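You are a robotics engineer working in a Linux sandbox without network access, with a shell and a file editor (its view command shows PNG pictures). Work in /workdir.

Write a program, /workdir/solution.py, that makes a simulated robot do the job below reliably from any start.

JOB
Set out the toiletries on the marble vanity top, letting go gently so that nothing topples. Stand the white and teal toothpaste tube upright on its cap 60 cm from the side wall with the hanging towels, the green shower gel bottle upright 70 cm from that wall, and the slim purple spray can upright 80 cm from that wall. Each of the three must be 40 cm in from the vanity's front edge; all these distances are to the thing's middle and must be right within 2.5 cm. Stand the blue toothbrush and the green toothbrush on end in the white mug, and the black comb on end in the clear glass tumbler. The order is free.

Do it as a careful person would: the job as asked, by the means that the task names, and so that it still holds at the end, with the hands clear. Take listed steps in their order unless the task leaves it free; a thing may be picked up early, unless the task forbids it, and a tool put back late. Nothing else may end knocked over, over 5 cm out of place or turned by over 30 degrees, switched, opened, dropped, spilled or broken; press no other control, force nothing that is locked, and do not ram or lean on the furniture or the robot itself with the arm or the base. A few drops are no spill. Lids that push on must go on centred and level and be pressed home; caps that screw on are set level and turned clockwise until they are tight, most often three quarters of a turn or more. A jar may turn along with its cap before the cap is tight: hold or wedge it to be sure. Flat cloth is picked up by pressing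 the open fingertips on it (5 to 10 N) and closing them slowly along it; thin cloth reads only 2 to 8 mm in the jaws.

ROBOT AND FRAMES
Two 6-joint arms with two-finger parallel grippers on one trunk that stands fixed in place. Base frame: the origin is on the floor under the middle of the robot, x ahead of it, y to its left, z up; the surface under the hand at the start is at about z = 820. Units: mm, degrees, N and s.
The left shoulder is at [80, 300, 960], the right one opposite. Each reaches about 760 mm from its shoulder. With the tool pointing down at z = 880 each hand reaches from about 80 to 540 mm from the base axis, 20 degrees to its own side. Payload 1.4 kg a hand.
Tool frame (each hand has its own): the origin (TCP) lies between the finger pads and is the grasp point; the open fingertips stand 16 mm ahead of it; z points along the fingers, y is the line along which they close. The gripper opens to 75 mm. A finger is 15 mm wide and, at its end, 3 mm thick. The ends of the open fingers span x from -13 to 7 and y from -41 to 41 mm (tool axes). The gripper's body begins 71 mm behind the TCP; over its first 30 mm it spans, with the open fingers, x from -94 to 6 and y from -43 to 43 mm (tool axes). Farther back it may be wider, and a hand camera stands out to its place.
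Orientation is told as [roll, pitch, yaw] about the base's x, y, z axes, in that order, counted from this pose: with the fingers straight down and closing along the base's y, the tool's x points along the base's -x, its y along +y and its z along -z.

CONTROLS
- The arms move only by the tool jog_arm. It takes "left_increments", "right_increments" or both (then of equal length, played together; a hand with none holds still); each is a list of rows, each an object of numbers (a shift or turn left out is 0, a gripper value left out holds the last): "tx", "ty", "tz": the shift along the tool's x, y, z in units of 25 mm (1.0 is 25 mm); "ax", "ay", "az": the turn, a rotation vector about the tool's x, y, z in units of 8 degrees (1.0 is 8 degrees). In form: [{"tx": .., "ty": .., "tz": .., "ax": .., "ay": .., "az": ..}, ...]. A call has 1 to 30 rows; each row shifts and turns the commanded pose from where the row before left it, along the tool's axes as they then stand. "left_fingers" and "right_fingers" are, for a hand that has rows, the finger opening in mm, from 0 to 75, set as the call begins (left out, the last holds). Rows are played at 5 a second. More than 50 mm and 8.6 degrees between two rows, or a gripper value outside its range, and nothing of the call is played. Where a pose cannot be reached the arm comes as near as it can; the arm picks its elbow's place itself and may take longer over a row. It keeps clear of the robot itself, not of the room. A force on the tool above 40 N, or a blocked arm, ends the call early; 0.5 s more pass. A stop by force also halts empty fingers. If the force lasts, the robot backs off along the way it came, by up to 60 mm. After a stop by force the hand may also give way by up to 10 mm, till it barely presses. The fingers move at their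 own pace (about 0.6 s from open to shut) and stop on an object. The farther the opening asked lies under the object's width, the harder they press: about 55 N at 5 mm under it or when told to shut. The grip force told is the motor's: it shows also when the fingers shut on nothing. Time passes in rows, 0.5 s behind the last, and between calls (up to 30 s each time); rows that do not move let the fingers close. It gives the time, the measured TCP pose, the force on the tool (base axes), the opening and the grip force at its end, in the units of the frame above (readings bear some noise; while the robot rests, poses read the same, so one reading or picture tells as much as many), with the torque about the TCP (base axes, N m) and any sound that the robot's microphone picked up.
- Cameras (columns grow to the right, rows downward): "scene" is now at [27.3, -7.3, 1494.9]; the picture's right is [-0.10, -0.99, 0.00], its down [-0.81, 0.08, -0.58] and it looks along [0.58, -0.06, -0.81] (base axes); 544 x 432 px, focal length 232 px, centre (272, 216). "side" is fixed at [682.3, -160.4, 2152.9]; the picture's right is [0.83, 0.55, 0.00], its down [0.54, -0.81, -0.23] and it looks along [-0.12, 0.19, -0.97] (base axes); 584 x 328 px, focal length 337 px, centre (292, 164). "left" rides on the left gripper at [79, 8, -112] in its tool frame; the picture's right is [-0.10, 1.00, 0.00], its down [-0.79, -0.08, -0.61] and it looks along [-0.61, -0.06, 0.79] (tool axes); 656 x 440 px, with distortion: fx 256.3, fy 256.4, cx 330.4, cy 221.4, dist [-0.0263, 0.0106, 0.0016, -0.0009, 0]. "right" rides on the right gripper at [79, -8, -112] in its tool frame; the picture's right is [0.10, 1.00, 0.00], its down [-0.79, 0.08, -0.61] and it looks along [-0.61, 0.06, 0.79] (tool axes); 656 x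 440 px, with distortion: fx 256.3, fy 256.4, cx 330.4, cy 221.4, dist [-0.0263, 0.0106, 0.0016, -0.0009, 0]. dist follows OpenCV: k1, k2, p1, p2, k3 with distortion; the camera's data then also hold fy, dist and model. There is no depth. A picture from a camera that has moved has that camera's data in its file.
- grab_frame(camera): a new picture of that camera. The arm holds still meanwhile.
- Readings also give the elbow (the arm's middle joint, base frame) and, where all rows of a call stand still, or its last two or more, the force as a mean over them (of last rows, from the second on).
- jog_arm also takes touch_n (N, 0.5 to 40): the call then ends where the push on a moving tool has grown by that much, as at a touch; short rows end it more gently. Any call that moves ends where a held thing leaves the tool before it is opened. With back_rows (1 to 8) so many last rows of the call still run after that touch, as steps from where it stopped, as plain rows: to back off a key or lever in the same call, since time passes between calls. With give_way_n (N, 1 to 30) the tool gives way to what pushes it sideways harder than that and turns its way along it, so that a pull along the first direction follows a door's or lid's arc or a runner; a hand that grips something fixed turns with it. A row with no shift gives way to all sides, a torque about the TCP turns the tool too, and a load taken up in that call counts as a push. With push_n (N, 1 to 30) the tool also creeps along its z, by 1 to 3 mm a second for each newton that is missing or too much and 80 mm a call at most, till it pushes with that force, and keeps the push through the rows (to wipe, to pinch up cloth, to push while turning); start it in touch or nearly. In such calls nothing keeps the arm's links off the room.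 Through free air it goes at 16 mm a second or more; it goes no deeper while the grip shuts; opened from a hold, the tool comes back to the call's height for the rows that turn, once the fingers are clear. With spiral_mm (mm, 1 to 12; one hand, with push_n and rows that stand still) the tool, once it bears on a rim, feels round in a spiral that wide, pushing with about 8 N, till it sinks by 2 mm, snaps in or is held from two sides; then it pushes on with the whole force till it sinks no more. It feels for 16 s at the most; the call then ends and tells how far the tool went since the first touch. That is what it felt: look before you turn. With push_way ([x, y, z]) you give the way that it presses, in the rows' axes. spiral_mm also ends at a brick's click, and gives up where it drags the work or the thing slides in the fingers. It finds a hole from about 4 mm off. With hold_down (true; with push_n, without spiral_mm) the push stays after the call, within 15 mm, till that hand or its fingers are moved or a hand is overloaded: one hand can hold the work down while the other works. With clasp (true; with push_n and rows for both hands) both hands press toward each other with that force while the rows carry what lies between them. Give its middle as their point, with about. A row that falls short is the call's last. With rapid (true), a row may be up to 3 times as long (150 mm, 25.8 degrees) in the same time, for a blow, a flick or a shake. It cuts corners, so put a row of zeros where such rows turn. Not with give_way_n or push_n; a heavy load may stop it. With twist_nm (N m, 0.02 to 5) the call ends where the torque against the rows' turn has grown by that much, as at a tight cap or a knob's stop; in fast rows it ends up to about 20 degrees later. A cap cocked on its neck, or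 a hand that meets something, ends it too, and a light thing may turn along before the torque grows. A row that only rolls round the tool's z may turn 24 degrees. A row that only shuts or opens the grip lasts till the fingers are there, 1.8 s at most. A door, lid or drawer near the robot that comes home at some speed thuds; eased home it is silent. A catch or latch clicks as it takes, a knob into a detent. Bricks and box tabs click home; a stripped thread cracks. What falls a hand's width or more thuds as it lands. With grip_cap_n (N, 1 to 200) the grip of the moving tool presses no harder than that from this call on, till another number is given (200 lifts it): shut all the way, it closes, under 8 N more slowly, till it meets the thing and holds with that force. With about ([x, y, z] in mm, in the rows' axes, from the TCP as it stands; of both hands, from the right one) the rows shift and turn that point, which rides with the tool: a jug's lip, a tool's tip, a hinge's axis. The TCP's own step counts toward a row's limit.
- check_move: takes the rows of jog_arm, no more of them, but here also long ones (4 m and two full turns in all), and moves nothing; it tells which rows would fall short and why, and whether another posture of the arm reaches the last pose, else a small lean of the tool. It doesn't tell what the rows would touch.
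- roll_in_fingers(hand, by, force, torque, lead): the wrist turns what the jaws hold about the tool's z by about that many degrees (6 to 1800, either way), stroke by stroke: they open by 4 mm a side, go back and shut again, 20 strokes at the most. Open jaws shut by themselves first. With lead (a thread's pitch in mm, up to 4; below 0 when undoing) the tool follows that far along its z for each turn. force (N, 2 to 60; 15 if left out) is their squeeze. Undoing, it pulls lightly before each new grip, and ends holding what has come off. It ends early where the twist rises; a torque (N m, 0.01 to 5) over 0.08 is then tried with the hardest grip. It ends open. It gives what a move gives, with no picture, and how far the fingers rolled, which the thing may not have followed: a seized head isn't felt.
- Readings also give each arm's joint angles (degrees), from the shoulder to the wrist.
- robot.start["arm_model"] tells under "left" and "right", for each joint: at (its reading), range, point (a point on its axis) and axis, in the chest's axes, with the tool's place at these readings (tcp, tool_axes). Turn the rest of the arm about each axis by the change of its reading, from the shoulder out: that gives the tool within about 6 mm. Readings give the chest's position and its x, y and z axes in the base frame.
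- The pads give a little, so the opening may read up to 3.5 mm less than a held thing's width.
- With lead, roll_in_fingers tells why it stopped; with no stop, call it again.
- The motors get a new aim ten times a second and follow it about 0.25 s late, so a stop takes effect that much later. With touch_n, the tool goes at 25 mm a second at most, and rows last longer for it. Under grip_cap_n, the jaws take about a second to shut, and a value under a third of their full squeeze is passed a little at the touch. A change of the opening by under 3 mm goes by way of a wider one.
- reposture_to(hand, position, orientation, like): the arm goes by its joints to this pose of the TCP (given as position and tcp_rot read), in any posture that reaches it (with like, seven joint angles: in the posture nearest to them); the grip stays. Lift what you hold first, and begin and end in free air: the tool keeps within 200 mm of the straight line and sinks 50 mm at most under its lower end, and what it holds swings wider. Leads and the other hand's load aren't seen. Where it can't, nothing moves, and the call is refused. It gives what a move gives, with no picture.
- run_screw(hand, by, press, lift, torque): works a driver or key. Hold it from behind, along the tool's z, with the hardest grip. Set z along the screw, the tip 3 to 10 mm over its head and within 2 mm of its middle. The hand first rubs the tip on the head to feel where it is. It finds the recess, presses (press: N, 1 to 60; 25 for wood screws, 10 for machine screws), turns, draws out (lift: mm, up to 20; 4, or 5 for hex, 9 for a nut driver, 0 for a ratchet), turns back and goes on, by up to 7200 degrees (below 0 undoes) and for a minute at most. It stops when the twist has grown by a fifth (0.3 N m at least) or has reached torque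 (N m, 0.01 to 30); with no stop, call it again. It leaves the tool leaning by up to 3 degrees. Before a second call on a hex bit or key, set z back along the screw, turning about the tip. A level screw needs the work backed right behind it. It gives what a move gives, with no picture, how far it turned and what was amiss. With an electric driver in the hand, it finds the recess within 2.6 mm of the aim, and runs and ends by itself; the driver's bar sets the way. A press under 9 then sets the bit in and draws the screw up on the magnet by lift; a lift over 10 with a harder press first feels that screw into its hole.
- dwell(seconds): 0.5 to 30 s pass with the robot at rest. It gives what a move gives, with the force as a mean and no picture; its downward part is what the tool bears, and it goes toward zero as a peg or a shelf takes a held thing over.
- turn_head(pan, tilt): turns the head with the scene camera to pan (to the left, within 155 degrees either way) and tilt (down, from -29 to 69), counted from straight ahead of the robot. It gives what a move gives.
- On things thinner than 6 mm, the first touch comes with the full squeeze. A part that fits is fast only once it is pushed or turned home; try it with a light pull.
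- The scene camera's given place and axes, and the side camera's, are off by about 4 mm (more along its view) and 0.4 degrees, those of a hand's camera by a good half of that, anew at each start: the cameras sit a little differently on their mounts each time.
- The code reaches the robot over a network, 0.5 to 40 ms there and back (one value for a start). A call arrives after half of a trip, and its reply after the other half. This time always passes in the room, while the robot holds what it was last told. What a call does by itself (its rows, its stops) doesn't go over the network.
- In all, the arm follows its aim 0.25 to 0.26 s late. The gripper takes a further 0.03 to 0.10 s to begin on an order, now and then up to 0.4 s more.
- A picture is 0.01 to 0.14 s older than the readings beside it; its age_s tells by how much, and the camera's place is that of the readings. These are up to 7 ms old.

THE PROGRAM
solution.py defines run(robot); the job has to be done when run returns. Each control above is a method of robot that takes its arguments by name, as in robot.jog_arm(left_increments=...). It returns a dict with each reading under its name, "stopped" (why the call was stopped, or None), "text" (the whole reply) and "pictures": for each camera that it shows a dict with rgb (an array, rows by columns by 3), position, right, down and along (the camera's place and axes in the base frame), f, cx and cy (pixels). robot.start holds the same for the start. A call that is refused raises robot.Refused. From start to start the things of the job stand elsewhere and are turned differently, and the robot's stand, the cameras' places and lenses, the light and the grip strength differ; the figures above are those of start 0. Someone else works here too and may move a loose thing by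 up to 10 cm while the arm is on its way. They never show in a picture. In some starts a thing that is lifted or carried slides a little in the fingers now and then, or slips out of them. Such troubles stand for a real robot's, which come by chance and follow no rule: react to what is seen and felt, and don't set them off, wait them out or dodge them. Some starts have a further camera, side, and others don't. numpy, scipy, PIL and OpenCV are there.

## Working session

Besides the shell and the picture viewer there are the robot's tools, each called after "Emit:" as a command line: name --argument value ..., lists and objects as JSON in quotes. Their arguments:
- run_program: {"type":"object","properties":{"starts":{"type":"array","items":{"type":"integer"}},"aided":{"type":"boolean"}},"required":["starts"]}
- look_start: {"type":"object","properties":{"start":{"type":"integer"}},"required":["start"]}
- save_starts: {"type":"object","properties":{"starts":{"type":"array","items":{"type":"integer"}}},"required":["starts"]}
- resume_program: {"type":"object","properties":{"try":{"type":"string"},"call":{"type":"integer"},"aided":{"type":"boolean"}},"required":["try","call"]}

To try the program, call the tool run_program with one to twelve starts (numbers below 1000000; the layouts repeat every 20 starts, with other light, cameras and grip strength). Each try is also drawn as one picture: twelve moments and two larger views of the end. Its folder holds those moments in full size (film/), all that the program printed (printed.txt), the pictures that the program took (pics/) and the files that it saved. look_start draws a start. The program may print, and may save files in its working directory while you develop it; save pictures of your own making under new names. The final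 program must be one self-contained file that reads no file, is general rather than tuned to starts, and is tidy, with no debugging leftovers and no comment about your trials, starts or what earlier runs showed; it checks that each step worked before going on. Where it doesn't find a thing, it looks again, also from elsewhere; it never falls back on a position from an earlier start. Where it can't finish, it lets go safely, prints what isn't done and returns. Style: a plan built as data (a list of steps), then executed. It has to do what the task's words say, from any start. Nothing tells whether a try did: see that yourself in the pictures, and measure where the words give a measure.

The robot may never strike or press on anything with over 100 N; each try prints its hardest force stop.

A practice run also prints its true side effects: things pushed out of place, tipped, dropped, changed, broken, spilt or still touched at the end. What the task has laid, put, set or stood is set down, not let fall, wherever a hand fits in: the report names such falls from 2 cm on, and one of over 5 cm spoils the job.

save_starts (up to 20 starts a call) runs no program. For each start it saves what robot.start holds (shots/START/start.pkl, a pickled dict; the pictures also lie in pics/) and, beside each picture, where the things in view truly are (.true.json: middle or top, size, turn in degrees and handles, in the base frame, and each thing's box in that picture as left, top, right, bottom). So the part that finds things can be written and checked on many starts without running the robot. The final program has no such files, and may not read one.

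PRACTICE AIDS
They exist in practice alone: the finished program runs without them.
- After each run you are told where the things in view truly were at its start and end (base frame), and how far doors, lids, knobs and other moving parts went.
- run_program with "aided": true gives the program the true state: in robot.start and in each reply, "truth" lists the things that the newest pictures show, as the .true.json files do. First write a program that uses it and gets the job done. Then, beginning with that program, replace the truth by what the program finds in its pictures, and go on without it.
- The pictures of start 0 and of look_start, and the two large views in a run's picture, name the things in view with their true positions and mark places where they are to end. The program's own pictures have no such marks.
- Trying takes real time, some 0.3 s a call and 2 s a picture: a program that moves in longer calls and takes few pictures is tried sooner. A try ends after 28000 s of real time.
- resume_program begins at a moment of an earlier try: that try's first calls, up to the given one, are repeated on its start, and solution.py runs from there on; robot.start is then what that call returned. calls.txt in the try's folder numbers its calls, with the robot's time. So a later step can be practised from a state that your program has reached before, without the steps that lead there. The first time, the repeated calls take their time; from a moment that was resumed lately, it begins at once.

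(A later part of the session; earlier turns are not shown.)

View /workdir/pics/a.png

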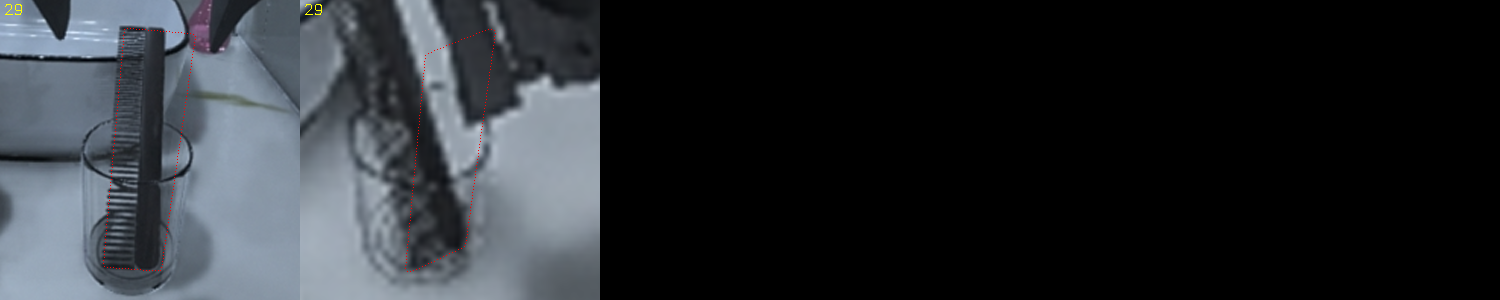

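```bash
cd /workdir; ls; ls src dev; wc -l src/*.py; cat src/a_head.py src/b_arm.py
```

```text
dev
pics
runs
shots
solution.py
src
src_bak_010
start0
dev:
aided.py
armlib.py
build.py
calib0.py
calib1.py
ed.py
edges0.py
exp1.py
hull.py
kin0.py
lib.py
listall.py
log.py
manh.py
mock.py
mont.py
par.sh
res.py
sol.py
surveyonly.py
t_armerr.py
t_calib.py
t_cup.py
t_cup2.py
t_find.py
t_fits.py
t_lie.py
t_line.py
t_low.py
t_map.py
t_moves.py
t_plan.py
t_room.py
t_tmp.py
truthlib.py

src:
a_head.py
b_arm.py
c_view.py
d_calib.py
e_world.py
f_fit.py
f_z_eyes.py
g_plan.py
h_work.py
  215 src/a_head.py
  247 src/b_arm.py
  146 src/c_view.py
   86 src/d_calib.py
  170 src/e_world.py
  367 src/f_fit.py
   31 src/f_z_eyes.py
  226 src/g_plan.py
  359 src/h_work.py
 1847 total
"""Sets out the toiletries on the vanity top.

The robot first measures the vanity and the errors of its own arms and head from the room's
straight edges. It then finds the things by fitting simple shapes to its pictures, orders the
steps of the job so that each can be reached, and does them one by one, looking again before
every grasp and after every release. Lengths are in mm, angles in degrees, and poses are 4 x 4
matrices in the base frame.
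"""
import heapq
import itertools
from collections import Counter
from contextlib import suppress
from copy import copy
from dataclasses import dataclass, field, replace
from functools import cache

import cv2
import numpy as np
from scipy.optimize import least_squares
from scipy.spatial.transform import Rotation


# ---------------------------------------------------------------- the job

@dataclass(frozen=True)
class Step:
    """Stand a thing at a measured spot, or on end in a cup."""
    thing: str
    from_wall: float = None
    from_edge: float = None
    cup: str = None


JOB = [
    Step("toothpaste tube", from_wall=600, from_edge=400),
    Step("spray can", from_wall=800, from_edge=400),
    Step("shower gel", from_wall=700, from_edge=400),
    Step("comb", cup="tumbler"),
    Step("green toothbrush", cup="mug"),
    Step("blue toothbrush", cup="mug"),
]
TOP = 820.0             # height of the vanity top
TOLERANCE = 25.0        # what the job allows at a measured spot


@dataclass(frozen=True)
class Shape:
    """A thing's looks, in its own frame: z runs from its foot to its head, x across its width."""
    profile: tuple          # (height, half width, half depth) from foot to head
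    colour: str = None
    paint: tuple = ()       # (from height, to height, share of the surface there that has the colour)
    borders: tuple = ()     # (height, 1 if the colour begins there or -1 if it ends)
    rings: tuple = ()       # (height, radius) of circles that show all round
    bristles: float = None  # the height from which it is speckled with bristles
    grips: tuple = ()       # heights at which it may be held
    force: float = 45.0     # grip force in N
    floor: float = 0.0      # of a cup: the height of its inner floor
    stands: bool = True
    either_end: bool = False
    boxy: bool = False

    @property
    def height(self):
        return self.profile[-1][0]

    @property
    def half(self):
        return np.max(self.profile, axis=0)[1:]

    @property
    def flat(self):
        return bool(self.half[0] > 1.1 * self.half[1])

    def section(self, height):
        """Half width and half depth at a height."""
        z, a, b = np.transpose(self.profile)
        return np.interp(height, z, a), np.interp(height, z, b)


def toothbrush(colour):
    return Shape(((0, 4, 3), (8, 6, 4.5), (35, 7.5, 5), (90, 5.5, 4.5), (130, 3, 2.5), (155, 3.5, 2.5),
                  (165, 6, 5), (186, 6, 5), (190, 3, 3)),
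                 colour, ((24, 92, 1.0),), ((24, 1), (92, -1)), bristles=164, grips=(112,), stands=False)


SHAPES = {
    "basin": Shape(((0, 145, 205), (130, 180, 245)), boxy=True),
    "shower gel": Shape(((0, 29, 18), (30, 34, 21), (75, 30, 19), (112, 33, 21), (135, 28, 18), (158, 18, 16), (160, 19, 19),
                         (184, 19, 19)),
                        "green", ((0, 14, 0.9), (14, 104, 0.2), (104, 158, 1.0)), ((1, 1), (159, -1)), grips=(100, 112)),
    "spray can": Shape(((0, 23, 23), (162, 23, 23), (166, 20, 20)),
                       "purple", ((5, 17, 0.9), (17, 125, 0.2), (125, 166, 1.0)), ((5, 1), (166, -1)), grips=(90, 102, 112)),
    "toothpaste tube": Shape(((0, 17, 17), (22, 17, 17), (26, 18, 18), (60, 21, 16), (110, 25, 9.5), (165, 28, 1.5)),
                             "teal", ((22, 38, 1.0), (38, 75, 0.15)), ((22, 1),), grips=(85, 100, 112), force=25),
    "mug": Shape(((0, 37, 37), (5, 39, 39), (95, 39, 39)), rings=((95, 39), (95, 35)), floor=6),
    "handle": Shape(((0, 33, 33), (10, 33, 33)), rings=((0, 33), (0, 25), (10, 33), (10, 25))),
    "tumbler": Shape(((0, 33, 33), (92, 39, 39)), rings=((92, 38), (0, 33), (12, 30)), floor=12),
    "nail brush": Shape(((0, 47, 18), (34, 47, 18)), "tan", ((0, 18, 0.3), (18, 34, 1.0)), boxy=True),
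    "comb": Shape(((0, 20, 2), (175, 20, 2)), "black", ((0, 175, 0.8),), ((0, 1), (175, -1)), grips=(115,),
                  stands=False, either_end=True, boxy=True),
    "green toothbrush": toothbrush("green"),
    "blue toothbrush": toothbrush("blue"),
}
THINGS = [name for name in SHAPES if name != "handle"]
HUES = {"tan": 30, "green": 118, "teal": 183, "blue": 220, "purple": 266}


class Trouble(Exception):
    """Something did not go as planned; the message tells what was seen or felt."""


# ---------------------------------------------------------------- poses

def shift(x=0.0, y=0.0, z=0.0):
    x, y, z = np.broadcast_arrays(x, y, z)
    pose = np.tile(np.eye(4), x.shape + (1, 1))
    pose[..., :3, 3] = np.stack([x, y, z], -1)
    return pose


def turn(axis, degrees):
    angle = np.radians(degrees)
    i, j = {"x": (1, 2), "y": (2, 0), "z": (0, 1)}[axis]
    pose = np.tile(np.eye(4), np.shape(angle) + (1, 1))
    pose[..., i, i] = pose[..., j, j] = np.cos(angle)
    pose[..., j, i] = np.sin(angle)
    pose[..., i, j] = -np.sin(angle)
    return pose


def twist(vector):
    """The pose that turns by a rotation vector given in degrees."""
    pose = np.tile(np.eye(4), np.shape(vector)[:-1] + (1, 1))
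    pose[..., :3, :3] = Rotation.from_rotvec(vector, degrees=True).as_matrix()
    return pose


def turn_between(a, b):
    """The rotation vector from pose a to pose b, in a's axes."""
    return Rotation.from_matrix(np.swapaxes(a[..., :3, :3], -1, -2) @ b[..., :3, :3]).as_rotvec(degrees=True)


def place_of(pose):
    return pose[..., :3, 3]


def moved(pose, by):
    pose = np.array(pose)
    pose[..., :3, 3] += by
    return pose


def carry(pose, points):
    """Points given in a pose's frame, in the base frame."""
    return points @ np.swapaxes(pose[..., :3, :3], -1, -2) + pose[..., None, :3, 3]


def distance(a, b):
    return np.linalg.norm(place_of(a) - place_of(b), axis=-1)


def blend(a, b, shares):
    """Poses at the given shares of the straight way from a to b."""
    shares = np.asarray(shares, float)[:, None]
    return moved(a @ twist(shares * turn_between(a, b)), shares * (place_of(b) - place_of(a)))


def bearing(vector):
    return np.degrees(np.arctan2(vector[..., 1], vector[..., 0]))


def wrapped(degrees, period=360.0):
    return (degrees + period / 2) % period - period / 2


def grid(*axes):
    """All combinations of the axes' values, one flat array for each axis."""
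    return [values.ravel().astype(float) for values in np.meshgrid(*axes, indexing="ij")]


inverse = np.linalg.inv
DOWN = np.diag([-1.0, 1.0, -1.0, 1.0])
UP = np.array([0.0, 0.0, 1.0])


def pointing(yaw, pitch):
    """The tool's axes with the fingers toward yaw, dipped by pitch, and closing level."""
    return turn("z", yaw) @ turn("y", np.subtract(pitch, 90.0)) @ DOWN


def leaning_along(way):
    """The least turn that brings the z axis along a way."""
    axis = np.cross(UP, way)
    sine = np.linalg.norm(axis, axis=-1, keepdims=True) + 1e-9
    return twist(np.degrees(np.arctan2(sine, way[..., 2:])) * axis / sine)


def lean_of(pose):
    """Degrees between a thing's long axis and the vertical."""
    return np.degrees(np.arccos(np.clip(pose[..., 2, 2], -1, 1)))


def stands(pose):
    return lean_of(pose) < 50


def handle_of(mug):
    """The pose of the ring that a mug's handle is half of."""
    return mug @ shift(43, 5, 50) @ turn("x", 90)


def middle_of(name, pose):
    return place_of(pose) + pose[..., :3, 2] * SHAPES[name].height / 2


# ---------------------------------------------------------------- the arms

UPPER_ARM, FOREARM, WRIST, ELBOW_BEND = 264.0, 252.24, 74.0, 13.76
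TCP_FROM_WRIST = np.array([44.0, 0.0, 166.3])
JOINT_RANGE = np.array([[-140, 140], [-86, 116], [24, 173], [-86, 86], [-86, 86], [-115, 115]])
SAG = 0.08              # degrees that a joint yields to each N m of the arm's weight
MOST_LEAD = 90.0        # of the aim over the hand: enough to lift the heaviest thing
MOST_PRESS = 28.0       # of the aim under the hand: more than the joints' friction asks for
FINGERTIP = 16.0
FULLY_OPEN = 75.0


def block(xs, ys, zs):
    return np.stack(grid(xs, ys, zs), -1)


def filled(corners, spacing=14.0):
    """Points spread over the convex body with these corners."""
    shares = np.linspace(0, 1, 7)[:, None, None, None]
    points = (corners[:, None] * shares + corners[None] * (1 - shares)).reshape(-1, 3)
    first = np.unique(np.round(points / spacing), axis=0, return_index=True)[1]
    return np.vstack([corners, points[first]])


FINGER = np.vstack([block((-7, 4), (0, 3), (FINGERTIP,)), block((-93, 8), (0, 34), (-54, -70))])
PALM = block((-94, 8), (-48, 48), (-58, -105))
LENS = block((74, 103), (-22, 22), (-110, -138))
FINGER_POINTS = filled(FINGER, 22)
HAND_POINTS = np.vstack([filled(PALM, 40), filled(LENS, 30), block((10, 30, 50), (-8, 8), (-126,))])


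def span_at(bend):
    """From shoulder to wrist, at an angle of the elbow."""
    return (UPPER_ARM + FOREARM) * np.cos(np.radians(np.maximum(bend - ELBOW_BEND, 0)) / 2)


def both_fingers(points, opening):
    one = points + (0, opening / 2, 0)
    return one, one * (1, -1, 1)


def eased(start, end, pace):
    """The poses of a straight move, one for each row, that begins and ends gently."""
    count = int(max(distance(start, end) / pace, np.linalg.norm(turn_between(start, end)) / min(pace / 3, 7.5)))
    count += 3 if count else 1
    speed = np.minimum(np.minimum(np.arange(1, count + 1), np.arange(count, 0, -1)), 3)
    return blend(start, end, np.cumsum(speed) / speed.sum())


def in_steps(start, end):
    """The poses of a straight move, as few as the limits of a row allow."""
    count = int(max(distance(start, end) / 48, np.linalg.norm(turn_between(start, end)) / 8.3)) + 1
    return blend(start, end, np.arange(1, count + 1) / count)


class Arm:
    """One arm. Its methods take and give true poses: the readings, less the joints' errors."""

    def __init__(self, robot, side):
        self.robot, self.side = robot, side
        self.sign = 1 if side == "left" else -1
        self.base = np.array([60.0, 300.0 * self.sign, 960.0])
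        self.offsets, self.sag, self.drift = np.zeros(6), SAG, np.zeros(3)
        self.mount_error = np.eye(4)
        self.reading = robot.start
        self.aim = self.read_pose()
        self.mount = inverse(self.aim) @ camera_pose(robot.start["pictures"][side])
        self.rest = shift(235, 345 * self.sign, 1070) @ pointing(12 * self.sign, 58)

    def chain(self, joints):
        """The tool's pose, and the places of shoulder, elbow and wrist, at these joint angles."""
        q = np.moveaxis(joints, -1, 0)
        shoulder = shift(*self.base) @ turn("z", q[0]) @ shift(20)
        elbow = shoulder @ turn("y", q[1]) @ shift(z=UPPER_ARM)
        wrist = elbow @ turn("y", q[2] - ELBOW_BEND) @ shift(z=FOREARM)
        tool = (wrist @ turn("y", q[3] + ELBOW_BEND - 90) @ shift(WRIST) @ pointing(q[4], 0) @ turn("z", q[5])
                @ shift(*TCP_FROM_WRIST))
        return tool, np.stack([place_of(shoulder), place_of(elbow), place_of(wrist)], -2)

    def joints_for(self, tool):
        """Joint angles for tool poses, with the elbow up."""
        hub = place_of(tool) - tool[..., :3, :3] @ TCP_FROM_WRIST - self.base
        swing = bearing(hub)
        local = turn("z", -swing) @ tool
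        pitch = np.arctan2(-local[..., 2, 2], local[..., 0, 2])
        yaw = np.degrees(np.arcsin(np.clip(local[..., 1, 2], -1, 1)))
        out = np.hypot(hub[..., 0], hub[..., 1]) - 20 - WRIST * np.cos(pitch)
        up = hub[..., 2] + WRIST * np.sin(pitch)
        span = np.hypot(out, up) + 1e-6
        at_elbow = np.arccos(np.clip((UPPER_ARM**2 + FOREARM**2 - span**2) / (2 * UPPER_ARM * FOREARM), -1, 1))
        at_shoulder = np.arccos(np.clip((UPPER_ARM**2 + span**2 - FOREARM**2) / (2 * UPPER_ARM * span), -1, 1))
        lift = 90 - np.degrees(np.arctan2(up, out) + at_shoulder)
        bend = 180 - np.degrees(at_elbow) + ELBOW_BEND
        unrolled = np.swapaxes(turn("y", np.degrees(pitch)) @ pointing(yaw, 0), -1, -2) @ local
        return np.stack([swing, lift, bend, wrapped(np.degrees(pitch) + 90 - lift - bend), yaw,
                         bearing(unrolled[..., 0])], -1)

    def joint_errors(self, joints):
        """True less read joint angles: fixed offsets, and sag under the arm's own weight."""
        q = np.radians(np.moveaxis(joints, -1, 0))
        at_wrist = np.sin(q[1] + q[2] + q[3]) * (0.7 + 0.8 * np.cos(q[4]))
        at_elbow = at_wrist + 3.7 * np.sin(q[1] + q[2] - np.radians(ELBOW_BEND))
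        at_shoulder = at_elbow + 6.7 * np.sin(q[1])
        none = np.zeros_like(at_wrist)
        return self.offsets + self.sag * np.stack([none, at_shoulder, at_elbow, none, none, none], -1)

    def set_errors(self, offsets, sag):
        """The offsets turn the hand; in the middle of its reach they leave the fingertips where they are read."""
        middle = shift(400, self.base[1], 885) @ DOWN
        self.offsets, self.sag = offsets, sag
        self.drift = place_of(middle) - place_of(self.chain(self.joints_for(middle) + offsets)[0])

    def true_from_read(self, tool):
        joints = self.joints_for(tool)
        return moved(self.chain(joints + self.joint_errors(joints))[0], self.drift)

    def read_from_true(self, tool):
        joints = self.joints_for(moved(tool, -self.drift))
        return self.chain(joints - self.joint_errors(joints))[0]

    def leeway(self, tool):
        """Degrees left to the nearest end of a joint's range, or mm to the arm's full stretch; below 0 if out of reach."""
        joints = self.joints_for(moved(tool, -self.drift))
        read = joints - self.joint_errors(joints)
        spare = np.minimum(read - JOINT_RANGE[:, 0], JOINT_RANGE[:, 1] - read)
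        spare[..., 2] = np.minimum(JOINT_RANGE[2, 1] - read[..., 2], span_at(JOINT_RANGE[2, 0] + 3) - span_at(read[..., 2]))
        return np.where(joints[..., 2] > ELBOW_BEND + 1, spare.min(-1), -10)

    def sees(self, tool, point):
        """Whether the hand's camera takes in a point, with the tool at a pose."""
        right, down, along = np.moveaxis(carry(inverse(tool @ self.mount), point[None])[..., 0, :], -1, 0)
        return (np.abs(right) < 1.15 * along) & (np.abs(down) < 0.8 * along)

    def swing_to(self, point):
        return bearing(point - self.base)

    def read_pose(self):
        roll, pitch, yaw = self.reading[self.side + "_tcp_rot"]
        place = self.reading[self.side + "_position"]
        return shift(*place) @ turn("z", yaw) @ turn("y", pitch) @ turn("x", roll) @ DOWN

    @property
    def pose(self):
        return self.true_from_read(self.read_pose())

    @property
    def opening(self):
        return self.reading[self.side + "_finger_gap"]

    def within_reach(self, aims):
        """The aims, with those that lie past a joint's range drawn back to its end."""
        joints = self.joints_for(aims)
        drawn_in = joints + np.outer(np.maximum(JOINT_RANGE[2, 0] - joints[:, 2], 0), (0, -0.49, 1, -0.51, 0, 0))
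        allowed = np.clip(drawn_in, *JOINT_RANGE.T)
        return np.where((allowed != joints).any(-1)[:, None, None], self.chain(allowed)[0], aims)

    def play(self, aims, **options):
        """Sends the motors' aim through these poses, five a second."""
        aims = self.within_reach(np.array(aims))
        aims = np.concatenate([in_steps(a, b) for a, b in zip([self.aim, *aims], aims)])
        for first in range(0, len(aims), 30):
            part = aims[first:first + 30]
            before = np.concatenate([[self.aim], part[:-1]])
            steps = np.hstack([place_of(inverse(before) @ part) / 25, turn_between(before, part) / 8])
            rows = [dict(zip(("tx", "ty", "tz", "ax", "ay", "az"), map(float, step))) for step in steps]
            try:
                self.reading = self.robot.jog_arm(**{self.side + "_increments": rows}, **options)
            except self.robot.Refused as refusal:
                raise Trouble(f"the {self.side} arm refused to move: {refusal}") from refusal
            self.aim = part[-1]
            short = [text for key, text in self.reading.items() if "out of reach" in key]
            if self.reading["stopped"] or short:
                self.aim = self.read_pose()
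                raise Trouble(f"the {self.side} arm halted: {self.reading['stopped'] or short[0]}")

    def follow(self, path, loaded=False):
        """Moves along straight ways through the poses. Under load the aim keeps its lead on the sagging joints."""
        start = self.read_pose() if loaded else self.aim
        lead = self.joints_for(self.aim) - self.joints_for(start)
        poses, here = [], self.true_from_read(start)
        for there in path:
            poses.extend(eased(here, there, 24 if loaded else 36))
            here = there
        self.play(self.chain(self.joints_for(self.read_from_true(np.array(poses))) + lead)[0])

    def aim_for(self, target, gain=1.0):
        """The aim, moved on by what the hand still lacks to be at a pose."""
        wanted, read = self.read_from_true(target), self.read_pose()
        return moved(self.aim @ twist(gain * turn_between(read, wanted)), gain * (place_of(wanted) - place_of(read)))

    def settle(self, target, within=2.0, pace=12):
        """Goes straight to a pose near by, pushing the aim past it until the soft joints have got there."""
        for attempt in range(5):
            if distance(self.pose, target) < within and np.linalg.norm(turn_between(self.pose, target)) < within / 2:
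                return
            aim = self.aim_for(target)
            if attempt and distance(aim, self.read_pose()) > MOST_LEAD:
                break
            self.play(eased(self.aim, aim, pace))
        if distance(self.pose, target) > within + 10:
            raise Trouble(f"the {self.side} hand stays {distance(self.pose, target):.0f} mm short of its aim")

    def creep(self, target, rise):
        """Takes the aim one short step up or down, steering the hand onto the vertical through a pose."""
        self.play([moved(self.aim_for(moved(target, (self.pose[2, 3] - target[2, 3]) * UP), 0.4), rise * UP)])

    def lift(self, height):
        """Rises in short steps, as the joints yield a long way before they take up a load."""
        start = self.pose
        while self.pose[2, 3] < start[2, 3] + height - 6:
            if distance(self.aim, self.read_pose()) > MOST_LEAD:
                raise Trouble(f"the {self.side} hand does not rise")
            self.creep(start, 11)

    def lower(self, target, beyond):
        """Sinks to a pose and up to so far beyond it, till the hand no longer follows; tells whether it met something."""
        heights = [self.pose[2, 3]]
        while heights[-1] > target[2, 3] - beyond:
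            above = heights[-1] - target[2, 3]
            self.creep(target, -7 if above > 25 else -4)
            heights.append(self.pose[2, 3])
            patience = 8 if heights[0] - heights[-1] < 3 else 5 if above > -2 else 3    # joints stick for a while
            stuck = len(heights) > patience and heights[-1 - patience] - heights[-1] < 2.2
            if stuck or self.read_pose()[2, 3] - self.aim[2, 3] > MOST_PRESS:
                return True
        return False

    def relax(self, press=0.0):
        """Takes the aim back to where the hand is, or to so many mm below, so that it leans on nothing."""
        self.play(blend(self.aim, moved(self.read_pose(), -press * UP), (0.5, 1)))

    def set_fingers(self, opening, force=200, rows=2):
        self.play([self.aim] * rows, grip_cap_n=force, **{self.side + "_fingers": float(min(opening, FULLY_OPEN))})

    def grasp(self, force, sinking=0.0):
        """Shuts the fingers; slanted fingers stay on the top only if the hand sinks meanwhile."""
        aims = blend(self.aim, moved(self.aim, -sinking * UP), np.minimum(np.arange(1, 8) / 2, 1))
        self.play(aims, grip_cap_n=force, **{self.side + "_fingers": 0.0})

    def links(self, tool):
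        """The arm with its tool at a pose, as capsules: (one end, other end, radius)."""
        shoulder, elbow, wrist = self.chain(self.joints_for(tool))[1]
        hub, palm, tip, lens = carry(tool, np.array([-TCP_FROM_WRIST, (-44, 0, -65), (0, 0, 0), (88, 0, -124)]))
        return [(shoulder, elbow, 55), (elbow, wrist, 45), (wrist, hub, 60), (hub, palm, 40), (palm, palm, 85),
                (palm, tip, 50), (hub, lens, 25)]
```

```bash
cd /workdir; cat src/g_plan.py src/f_z_eyes.py
```

```text
# ---------------------------------------------------------------- planning

STANDOFF = 100.0        # from how far back the hand goes straight in
LIFT = 40.0
ENOUGH_ROOM = 24.0


@dataclass
class Goals:
    """Where a thing may end: choice(world, arm, grip) gives poses, and a penalty for each. cup names the cup that it goes in."""
    choice: object
    cup: str = None
    upright: bool = True

    @property
    def height_to_clear(self):
        return LIFT + (SHAPES[self.cup].height - SHAPES[self.cup].floor if self.cup else 0)


@dataclass
class Transfer:
    """One pick and place: the thing's pose before and after, and the tool's pose in the thing's frame."""
    thing: str
    arm: Arm
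    start: np.ndarray
    grip: np.ndarray
    goals: Goals
    goal: np.ndarray
    ease: float             # the merit of the pick alone
    merit: float


def standoff_from(pose):
    return STANDOFF if stands(pose) else STANDOFF / 2


def width_between_fingers(name, grip):
    shape = SHAPES[name]
    half_width, half_depth = shape.section(grip[..., 2, 3])
    across, through = np.abs(grip[..., 0, 1]) * half_width, np.abs(grip[..., 1, 1]) * half_depth
    return 2 * (across + through if shape.boxy else np.hypot(across, through))


def opening_for(name, grip, cup=None):
    """How far the fingers open round a thing; over a cup there is little room."""
    spare = 16 if cup else 32 if SHAPES[name].stands else 24
    return min(float(np.max(width_between_fingers(name, grip))) + spare, FULLY_OPEN)


def grips_on(name, pose, to_stand, most_cant):
    """Ways to hold a thing, with a penalty and a kind for each. What is to stand is held with the camera toward its foot."""
    shape = SHAPES[name]
    if stands(pose):
        height, dip, heading, short = grid(shape.grips, (8, 14, 22, 32), np.arange(0, 360, 7.5), (0, 8))
        grips = shift(z=height) @ pointing(heading, dip) @ shift(z=3 - short)
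        askew = np.abs(wrapped(heading, 90)) * shape.flat
        by_edges = (np.abs(wrapped(heading, 180)) > 45) * shape.flat
        fits = (askew <= 15) & (width_between_fingers(name, grips) < 55) & ((short == 0) | (dip == 8))
        return grips[fits], (0.35 * askew + 8 * by_edges + 0.6 * short)[fits], np.column_stack([height, dip, short])[fits]
    heights = shape.grips if to_stand else np.array([0.25, 0.35, 0.45, 0.55]) * shape.height
    cants = [0] if shape.boxy else np.arange(-most_cant, most_cant + 1, 4)
    height, dip, cant, roll = grid(heights, np.arange(-24, 25, 8), cants, (0,) if to_stand else (0, 180))
    above_top = pose[2, 3] + pose[2, 2] * height - TOP
    grips = shift(z=height) @ pointing(bearing(-pose[2, :3]) + cant, dip) @ turn("z", roll)
    penalty = 0.2 * np.abs(dip) + 0.025 * cant**2 + 0.08 * np.abs(height - 0.45 * shape.height)
    return grips @ shift(z=np.minimum(above_top - FINGERTIP, 0)), penalty, np.column_stack([height, dip, roll])


def goals_at(place):
    """Stands a thing at a place, turned in any way, or a little short of it where the arm is at full stretch."""
    def choice(world, arm, grip):
        aside, short = grid(np.arange(-48, 49, 8), (0, 5, 10))
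        outward = shift(*place) @ turn("z", arm.swing_to(place))
        return outward @ shift(-short) @ turn("z", aside - bearing(grip[:3, 2])), 1.2 * short
    return Goals(choice)


def goals_as(pose):
    return Goals(lambda world, arm, grip: (pose[None], np.zeros(1)), upright=bool(stands(pose)))


def goals_in(name, cup):
    """Stands a thing on a cup's floor, leaning toward the rim so that it has little way to fall."""
    depth, inside = SHAPES[cup].height - SHAPES[cup].floor, SHAPES[cup].half[0] - 4

    def choice(world, arm, grip):
        feet = [0] + list(18 * np.exp(1j * np.pi / 3 * (np.arange(6) + 0.5))) * bool(world.contents(cup))
        foot, rim = (values.ravel() for values in np.meshgrid(feet, 21 * np.exp(1j * np.radians([0, -50, 50, -95, 95, 180]))))
        way = np.stack([(rim - foot).real, (rim - foot).imag, np.full(len(foot), depth)], -1)
        leaning = shift(foot.real, foot.imag) @ leaning_along(way) @ turn("z", -bearing(grip[:3, 2]))
        sides = carry(leaning, surface_of(name, 10))
        out = np.hypot(sides[..., 0], sides[..., 1]) + 7 * (sides[..., 2] < 15)
        fits = (np.where(sides[..., 2] < depth, out, 0).max(1) < inside - 3) & (lean_of(leaning) > 8)
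        floor = place_of(world.things[cup]) + SHAPES[cup].floor * UP
        headings = arm.swing_to(floor) + np.arange(-75, 76, 15)
        poses = (shift(*floor) @ turn("z", headings)[:, None] @ leaning[fits]).reshape(-1, 4, 4)
        return poses, 0.2 * distance(poses, shift(*floor))
    return Goals(choice, cup)


def goals_for(world, step):
    return goals_in(step.thing, step.cup) if step.cup else goals_at(world.spot(step))


def goals_aside(world, name):
    """Free places for a thing, the nearest first: to stand on, or to lie on turned another way."""
    pose, others = world.things[name], world.without(name).things
    middle = middle_of(name, pose)
    x, y, angle = grid(world.front + np.array([70, 130, 200]), np.arange(-350, 551, 75),
                       [0] if SHAPES[name].stands else np.arange(-135, 136, 45))
    if SHAPES[name].stands:
        poses = shift(x, y, TOP)
    else:
        poses = shift(x, y, middle[2]) @ turn("z", angle) @ moved(pose, -middle)
    points = carry(poses, surface_of(name))
    room = np.min([gap_to_thing(points, other, at) for other, at in others.items()] + [points[..., 0] - world.front + 20], (0, 2))
    effort = np.hypot(x - middle[0], y - middle[1]) + 0.7 * np.abs(angle)
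    chosen = [i for i in np.argsort(effort) if room[i] > 45 and effort[i] > 40]
    return [goals_at(place_of(poses[i])) if SHAPES[name].stands else goals_as(poses[i]) for i in chosen]


def wrist_strain(arm, tools):
    return 0.03 * np.abs(arm.joints_for(tools)[..., 4:]).sum(-1)


class Planner:
    """Chooses the order of the steps, and the arm, the grip and the goal pose for each.

    A bold planner makes do with less room and more slanted grips.
    """

    def __init__(self, arms, bold=False):
        self.arms, self.bold = arms, bold
        self.least_room = 2.0 if bold else 6.0

    def room_along(self, world, arm, ways, opening, **options):
        """The least clearance along each way, or less where joints near their ends."""
        ways = np.stack(ways, -3)
        others = [link for other in self.arms if other is not arm for link in other.links(other.rest)]
        room = 5 + 2 * arm.leeway(ways).min(-1)
        for tools in np.moveaxis(ways, -3, 0):
            open_yet = room >= self.least_room
            room[open_yet] = np.minimum(room[open_yet], world.clearance(arm, tools[open_yet], opening, others=others, **options))
        return room

    def room_to_take(self, world, arm, name, pose, grips):
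        tools = pose @ grips
        ways = [tools @ shift(z=-back) for back in np.linspace(0, standoff_from(pose), 5)] + [moved(tools, LIFT * UP)]
        meeting = {name: FREELY, "top": 0 if stands(pose) else FREELY}
        return self.room_along(world, arm, ways, opening_for(name, grips), meeting=meeting)

    def room_to_put(self, world, arm, name, grip, poses, goals):
        tools, rest = poses @ grip, world.without(name)
        down = [moved(tools, height * UP) for height in np.linspace(0, goals.height_to_clear, 6 if goals.cup else 2)]
        away = [tools @ shift(z=-back) for back in np.linspace(0, standoff_from(poses[0]), 4)]
        meeting = {"top": FREELY, goals.cup: FREELY} | dict.fromkeys(rest.contents(goals.cup), 20 if self.bold else 8)
        held = carry(inverse(grip), surface_of(name))
        return np.minimum(self.room_along(rest, arm, down, width_between_fingers(name, grip), held=held, meeting=meeting),
                          self.room_along(rest, arm, away, opening_for(name, grip, goals.cup), meeting=meeting))

    def best_goal(self, world, arm, name, grip, goals):
        """The goal pose with the most room and the straightest wrist, and its merit; None if there is none."""
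        poses, penalty = goals.choice(world.without(name), arm, grip)
        room = self.room_to_put(world, arm, name, grip, poses, goals) if len(poses) else np.zeros(0)
        if not (room >= self.least_room).any():
            return None
        merit = np.where(room < self.least_room, -np.inf, np.minimum(room, ENOUGH_ROOM) - penalty - wrist_strain(arm, poses @ grip))
        return poses[merit.argmax()], merit.max()

    def transfer(self, world, name, goals):
        """The best way to bring a thing to one of the goals, or None."""
        flips = [np.eye(4)] + [shift(z=SHAPES[name].height) @ turn("y", 180)] * (SHAPES[name].either_end and goals.upright)
        found = []
        for arm, start in itertools.product(self.arms, world.things[name] @ np.array(flips)):
            grips, penalty, kinds = grips_on(name, start, goals.upright, 12 if goals.upright and not self.bold else 24)
            room = self.room_to_take(world, arm, name, start, grips)
            ease = np.minimum(room, ENOUGH_ROOM) - penalty - wrist_strain(arm, start @ grips)
            tried, enough = set(), len(found) + (3 if goals.cup else 7)
            for i in np.argsort(-ease):
                if room[i] >= self.least_room and tuple(kinds[i]) not in tried and len(found) < enough and len(tried) < 16:
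                    tried.add(tuple(kinds[i]))
                    if best := self.best_goal(world, arm, name, grips[i], goals):
                        merit = min(ease[i], best[1]) + 0.3 * (ease[i] + best[1])
                        found.append(Transfer(name, arm, start, grips[i], goals, best[0], ease[i], merit))
        return max(found, key=lambda transfer: transfer.merit, default=None)

    def order(self, world, steps):
        """The transfers for as many of the steps as can be done directly, in the roomiest order."""
        best = {frozenset(): (np.inf, [], world)}
        for count in range(len(steps)):
            for done, (worst, plan, now) in [item for item in best.items() if len(item[0]) == count]:
                for step in steps:
                    if step not in done and (transfer := self.transfer(now, step.thing, goals_for(now, step))):
                        merit = min(worst, transfer.merit)
                        if merit > best.get(done | {step}, (-np.inf,))[0] + 0.5:
                            best[done | {step}] = merit, plan + [transfer], now.with_thing(step.thing, transfer.goal)
        return max(best.values(), key=lambda entry: (len(entry[1]), entry[0]))[1]

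    def detour(self, world, steps, movable, better_than):
        """A transfer that sets a thing aside, or lays it another way, so that one of the steps gets easier; or None."""
        best = None
        choices = [[(name, goals) for goals in goals_aside(world, name)[:24]] for name in movable]
        for name, goals in filter(None, itertools.chain(*itertools.zip_longest(*choices))):
            aside = self.transfer(world, name, goals)
            if aside and aside.ease > better_than:
                after = world.with_thing(name, aside.goal)
                direct = filter(None, (self.transfer(after, step.thing, goals_for(after, step)) for step in steps))
                ease = max((transfer.ease for transfer in direct), default=-np.inf)
                if min(ease, aside.ease) > better_than:
                    best, better_than = aside, min(ease, aside.ease) + 1
                    if ease > 12:
                        break
        return best

    def next_transfer(self, world, steps):
        """The transfer to do now. The standing things come first, as they crowd the others; then cup by cup."""
        for cup in dict.fromkeys(step.cup for step in steps):
            group = [step for step in steps if step.cup == cup]
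            plan = self.order(world, group)
            choice = plan[0] if plan else None
            if not choice or choice.ease < 5:
                hard = [step for step in group if not choice or step.thing == choice.thing]
                choice = self.detour(world, hard, [step.thing for step in group], choice.ease + 6 if choice else -np.inf) or choice
            if choice:
                return choice
        return None
class Eyes:
    """Takes pictures and places them in the base frame."""

    def __init__(self, robot, arms):
        self.robot, self.arms = robot, arms
        self.head_error = np.eye(4)

    def picture(self, camera):
        """A picture, taken once everything has come to rest."""
        reading = self.robot.dwell(seconds=0.8)
        for arm in self.arms:
            arm.reading = reading
        return self.robot.grab_frame(camera=camera)["pictures"][camera]

    def from_hand(self, arm):
        view = View(self.picture(arm.side), arm)
        view.pose = arm.true_from_read(view.read_pose @ inverse(arm.mount)) @ arm.mount @ arm.mount_error
        view.hide_robot(self.arms)
        return view

    def from_head(self, pan, tilt):
        self.robot.turn_head(pan=float(pan), tilt=float(tilt))
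        view = View(self.picture("scene"))
        view.pose = view.read_pose @ self.head_error
        view.hide_robot(self.arms)
        return view

    def from_elsewhere(self, arm, place):
        """Views of a place at which an arm works: from the head, and from the other hand if that faces it."""
        facing = [other for other in self.arms if other is not arm and other.sees(other.pose, place)]
        return [self.from_head(bearing(place), 48), *map(self.from_hand, facing)]
```

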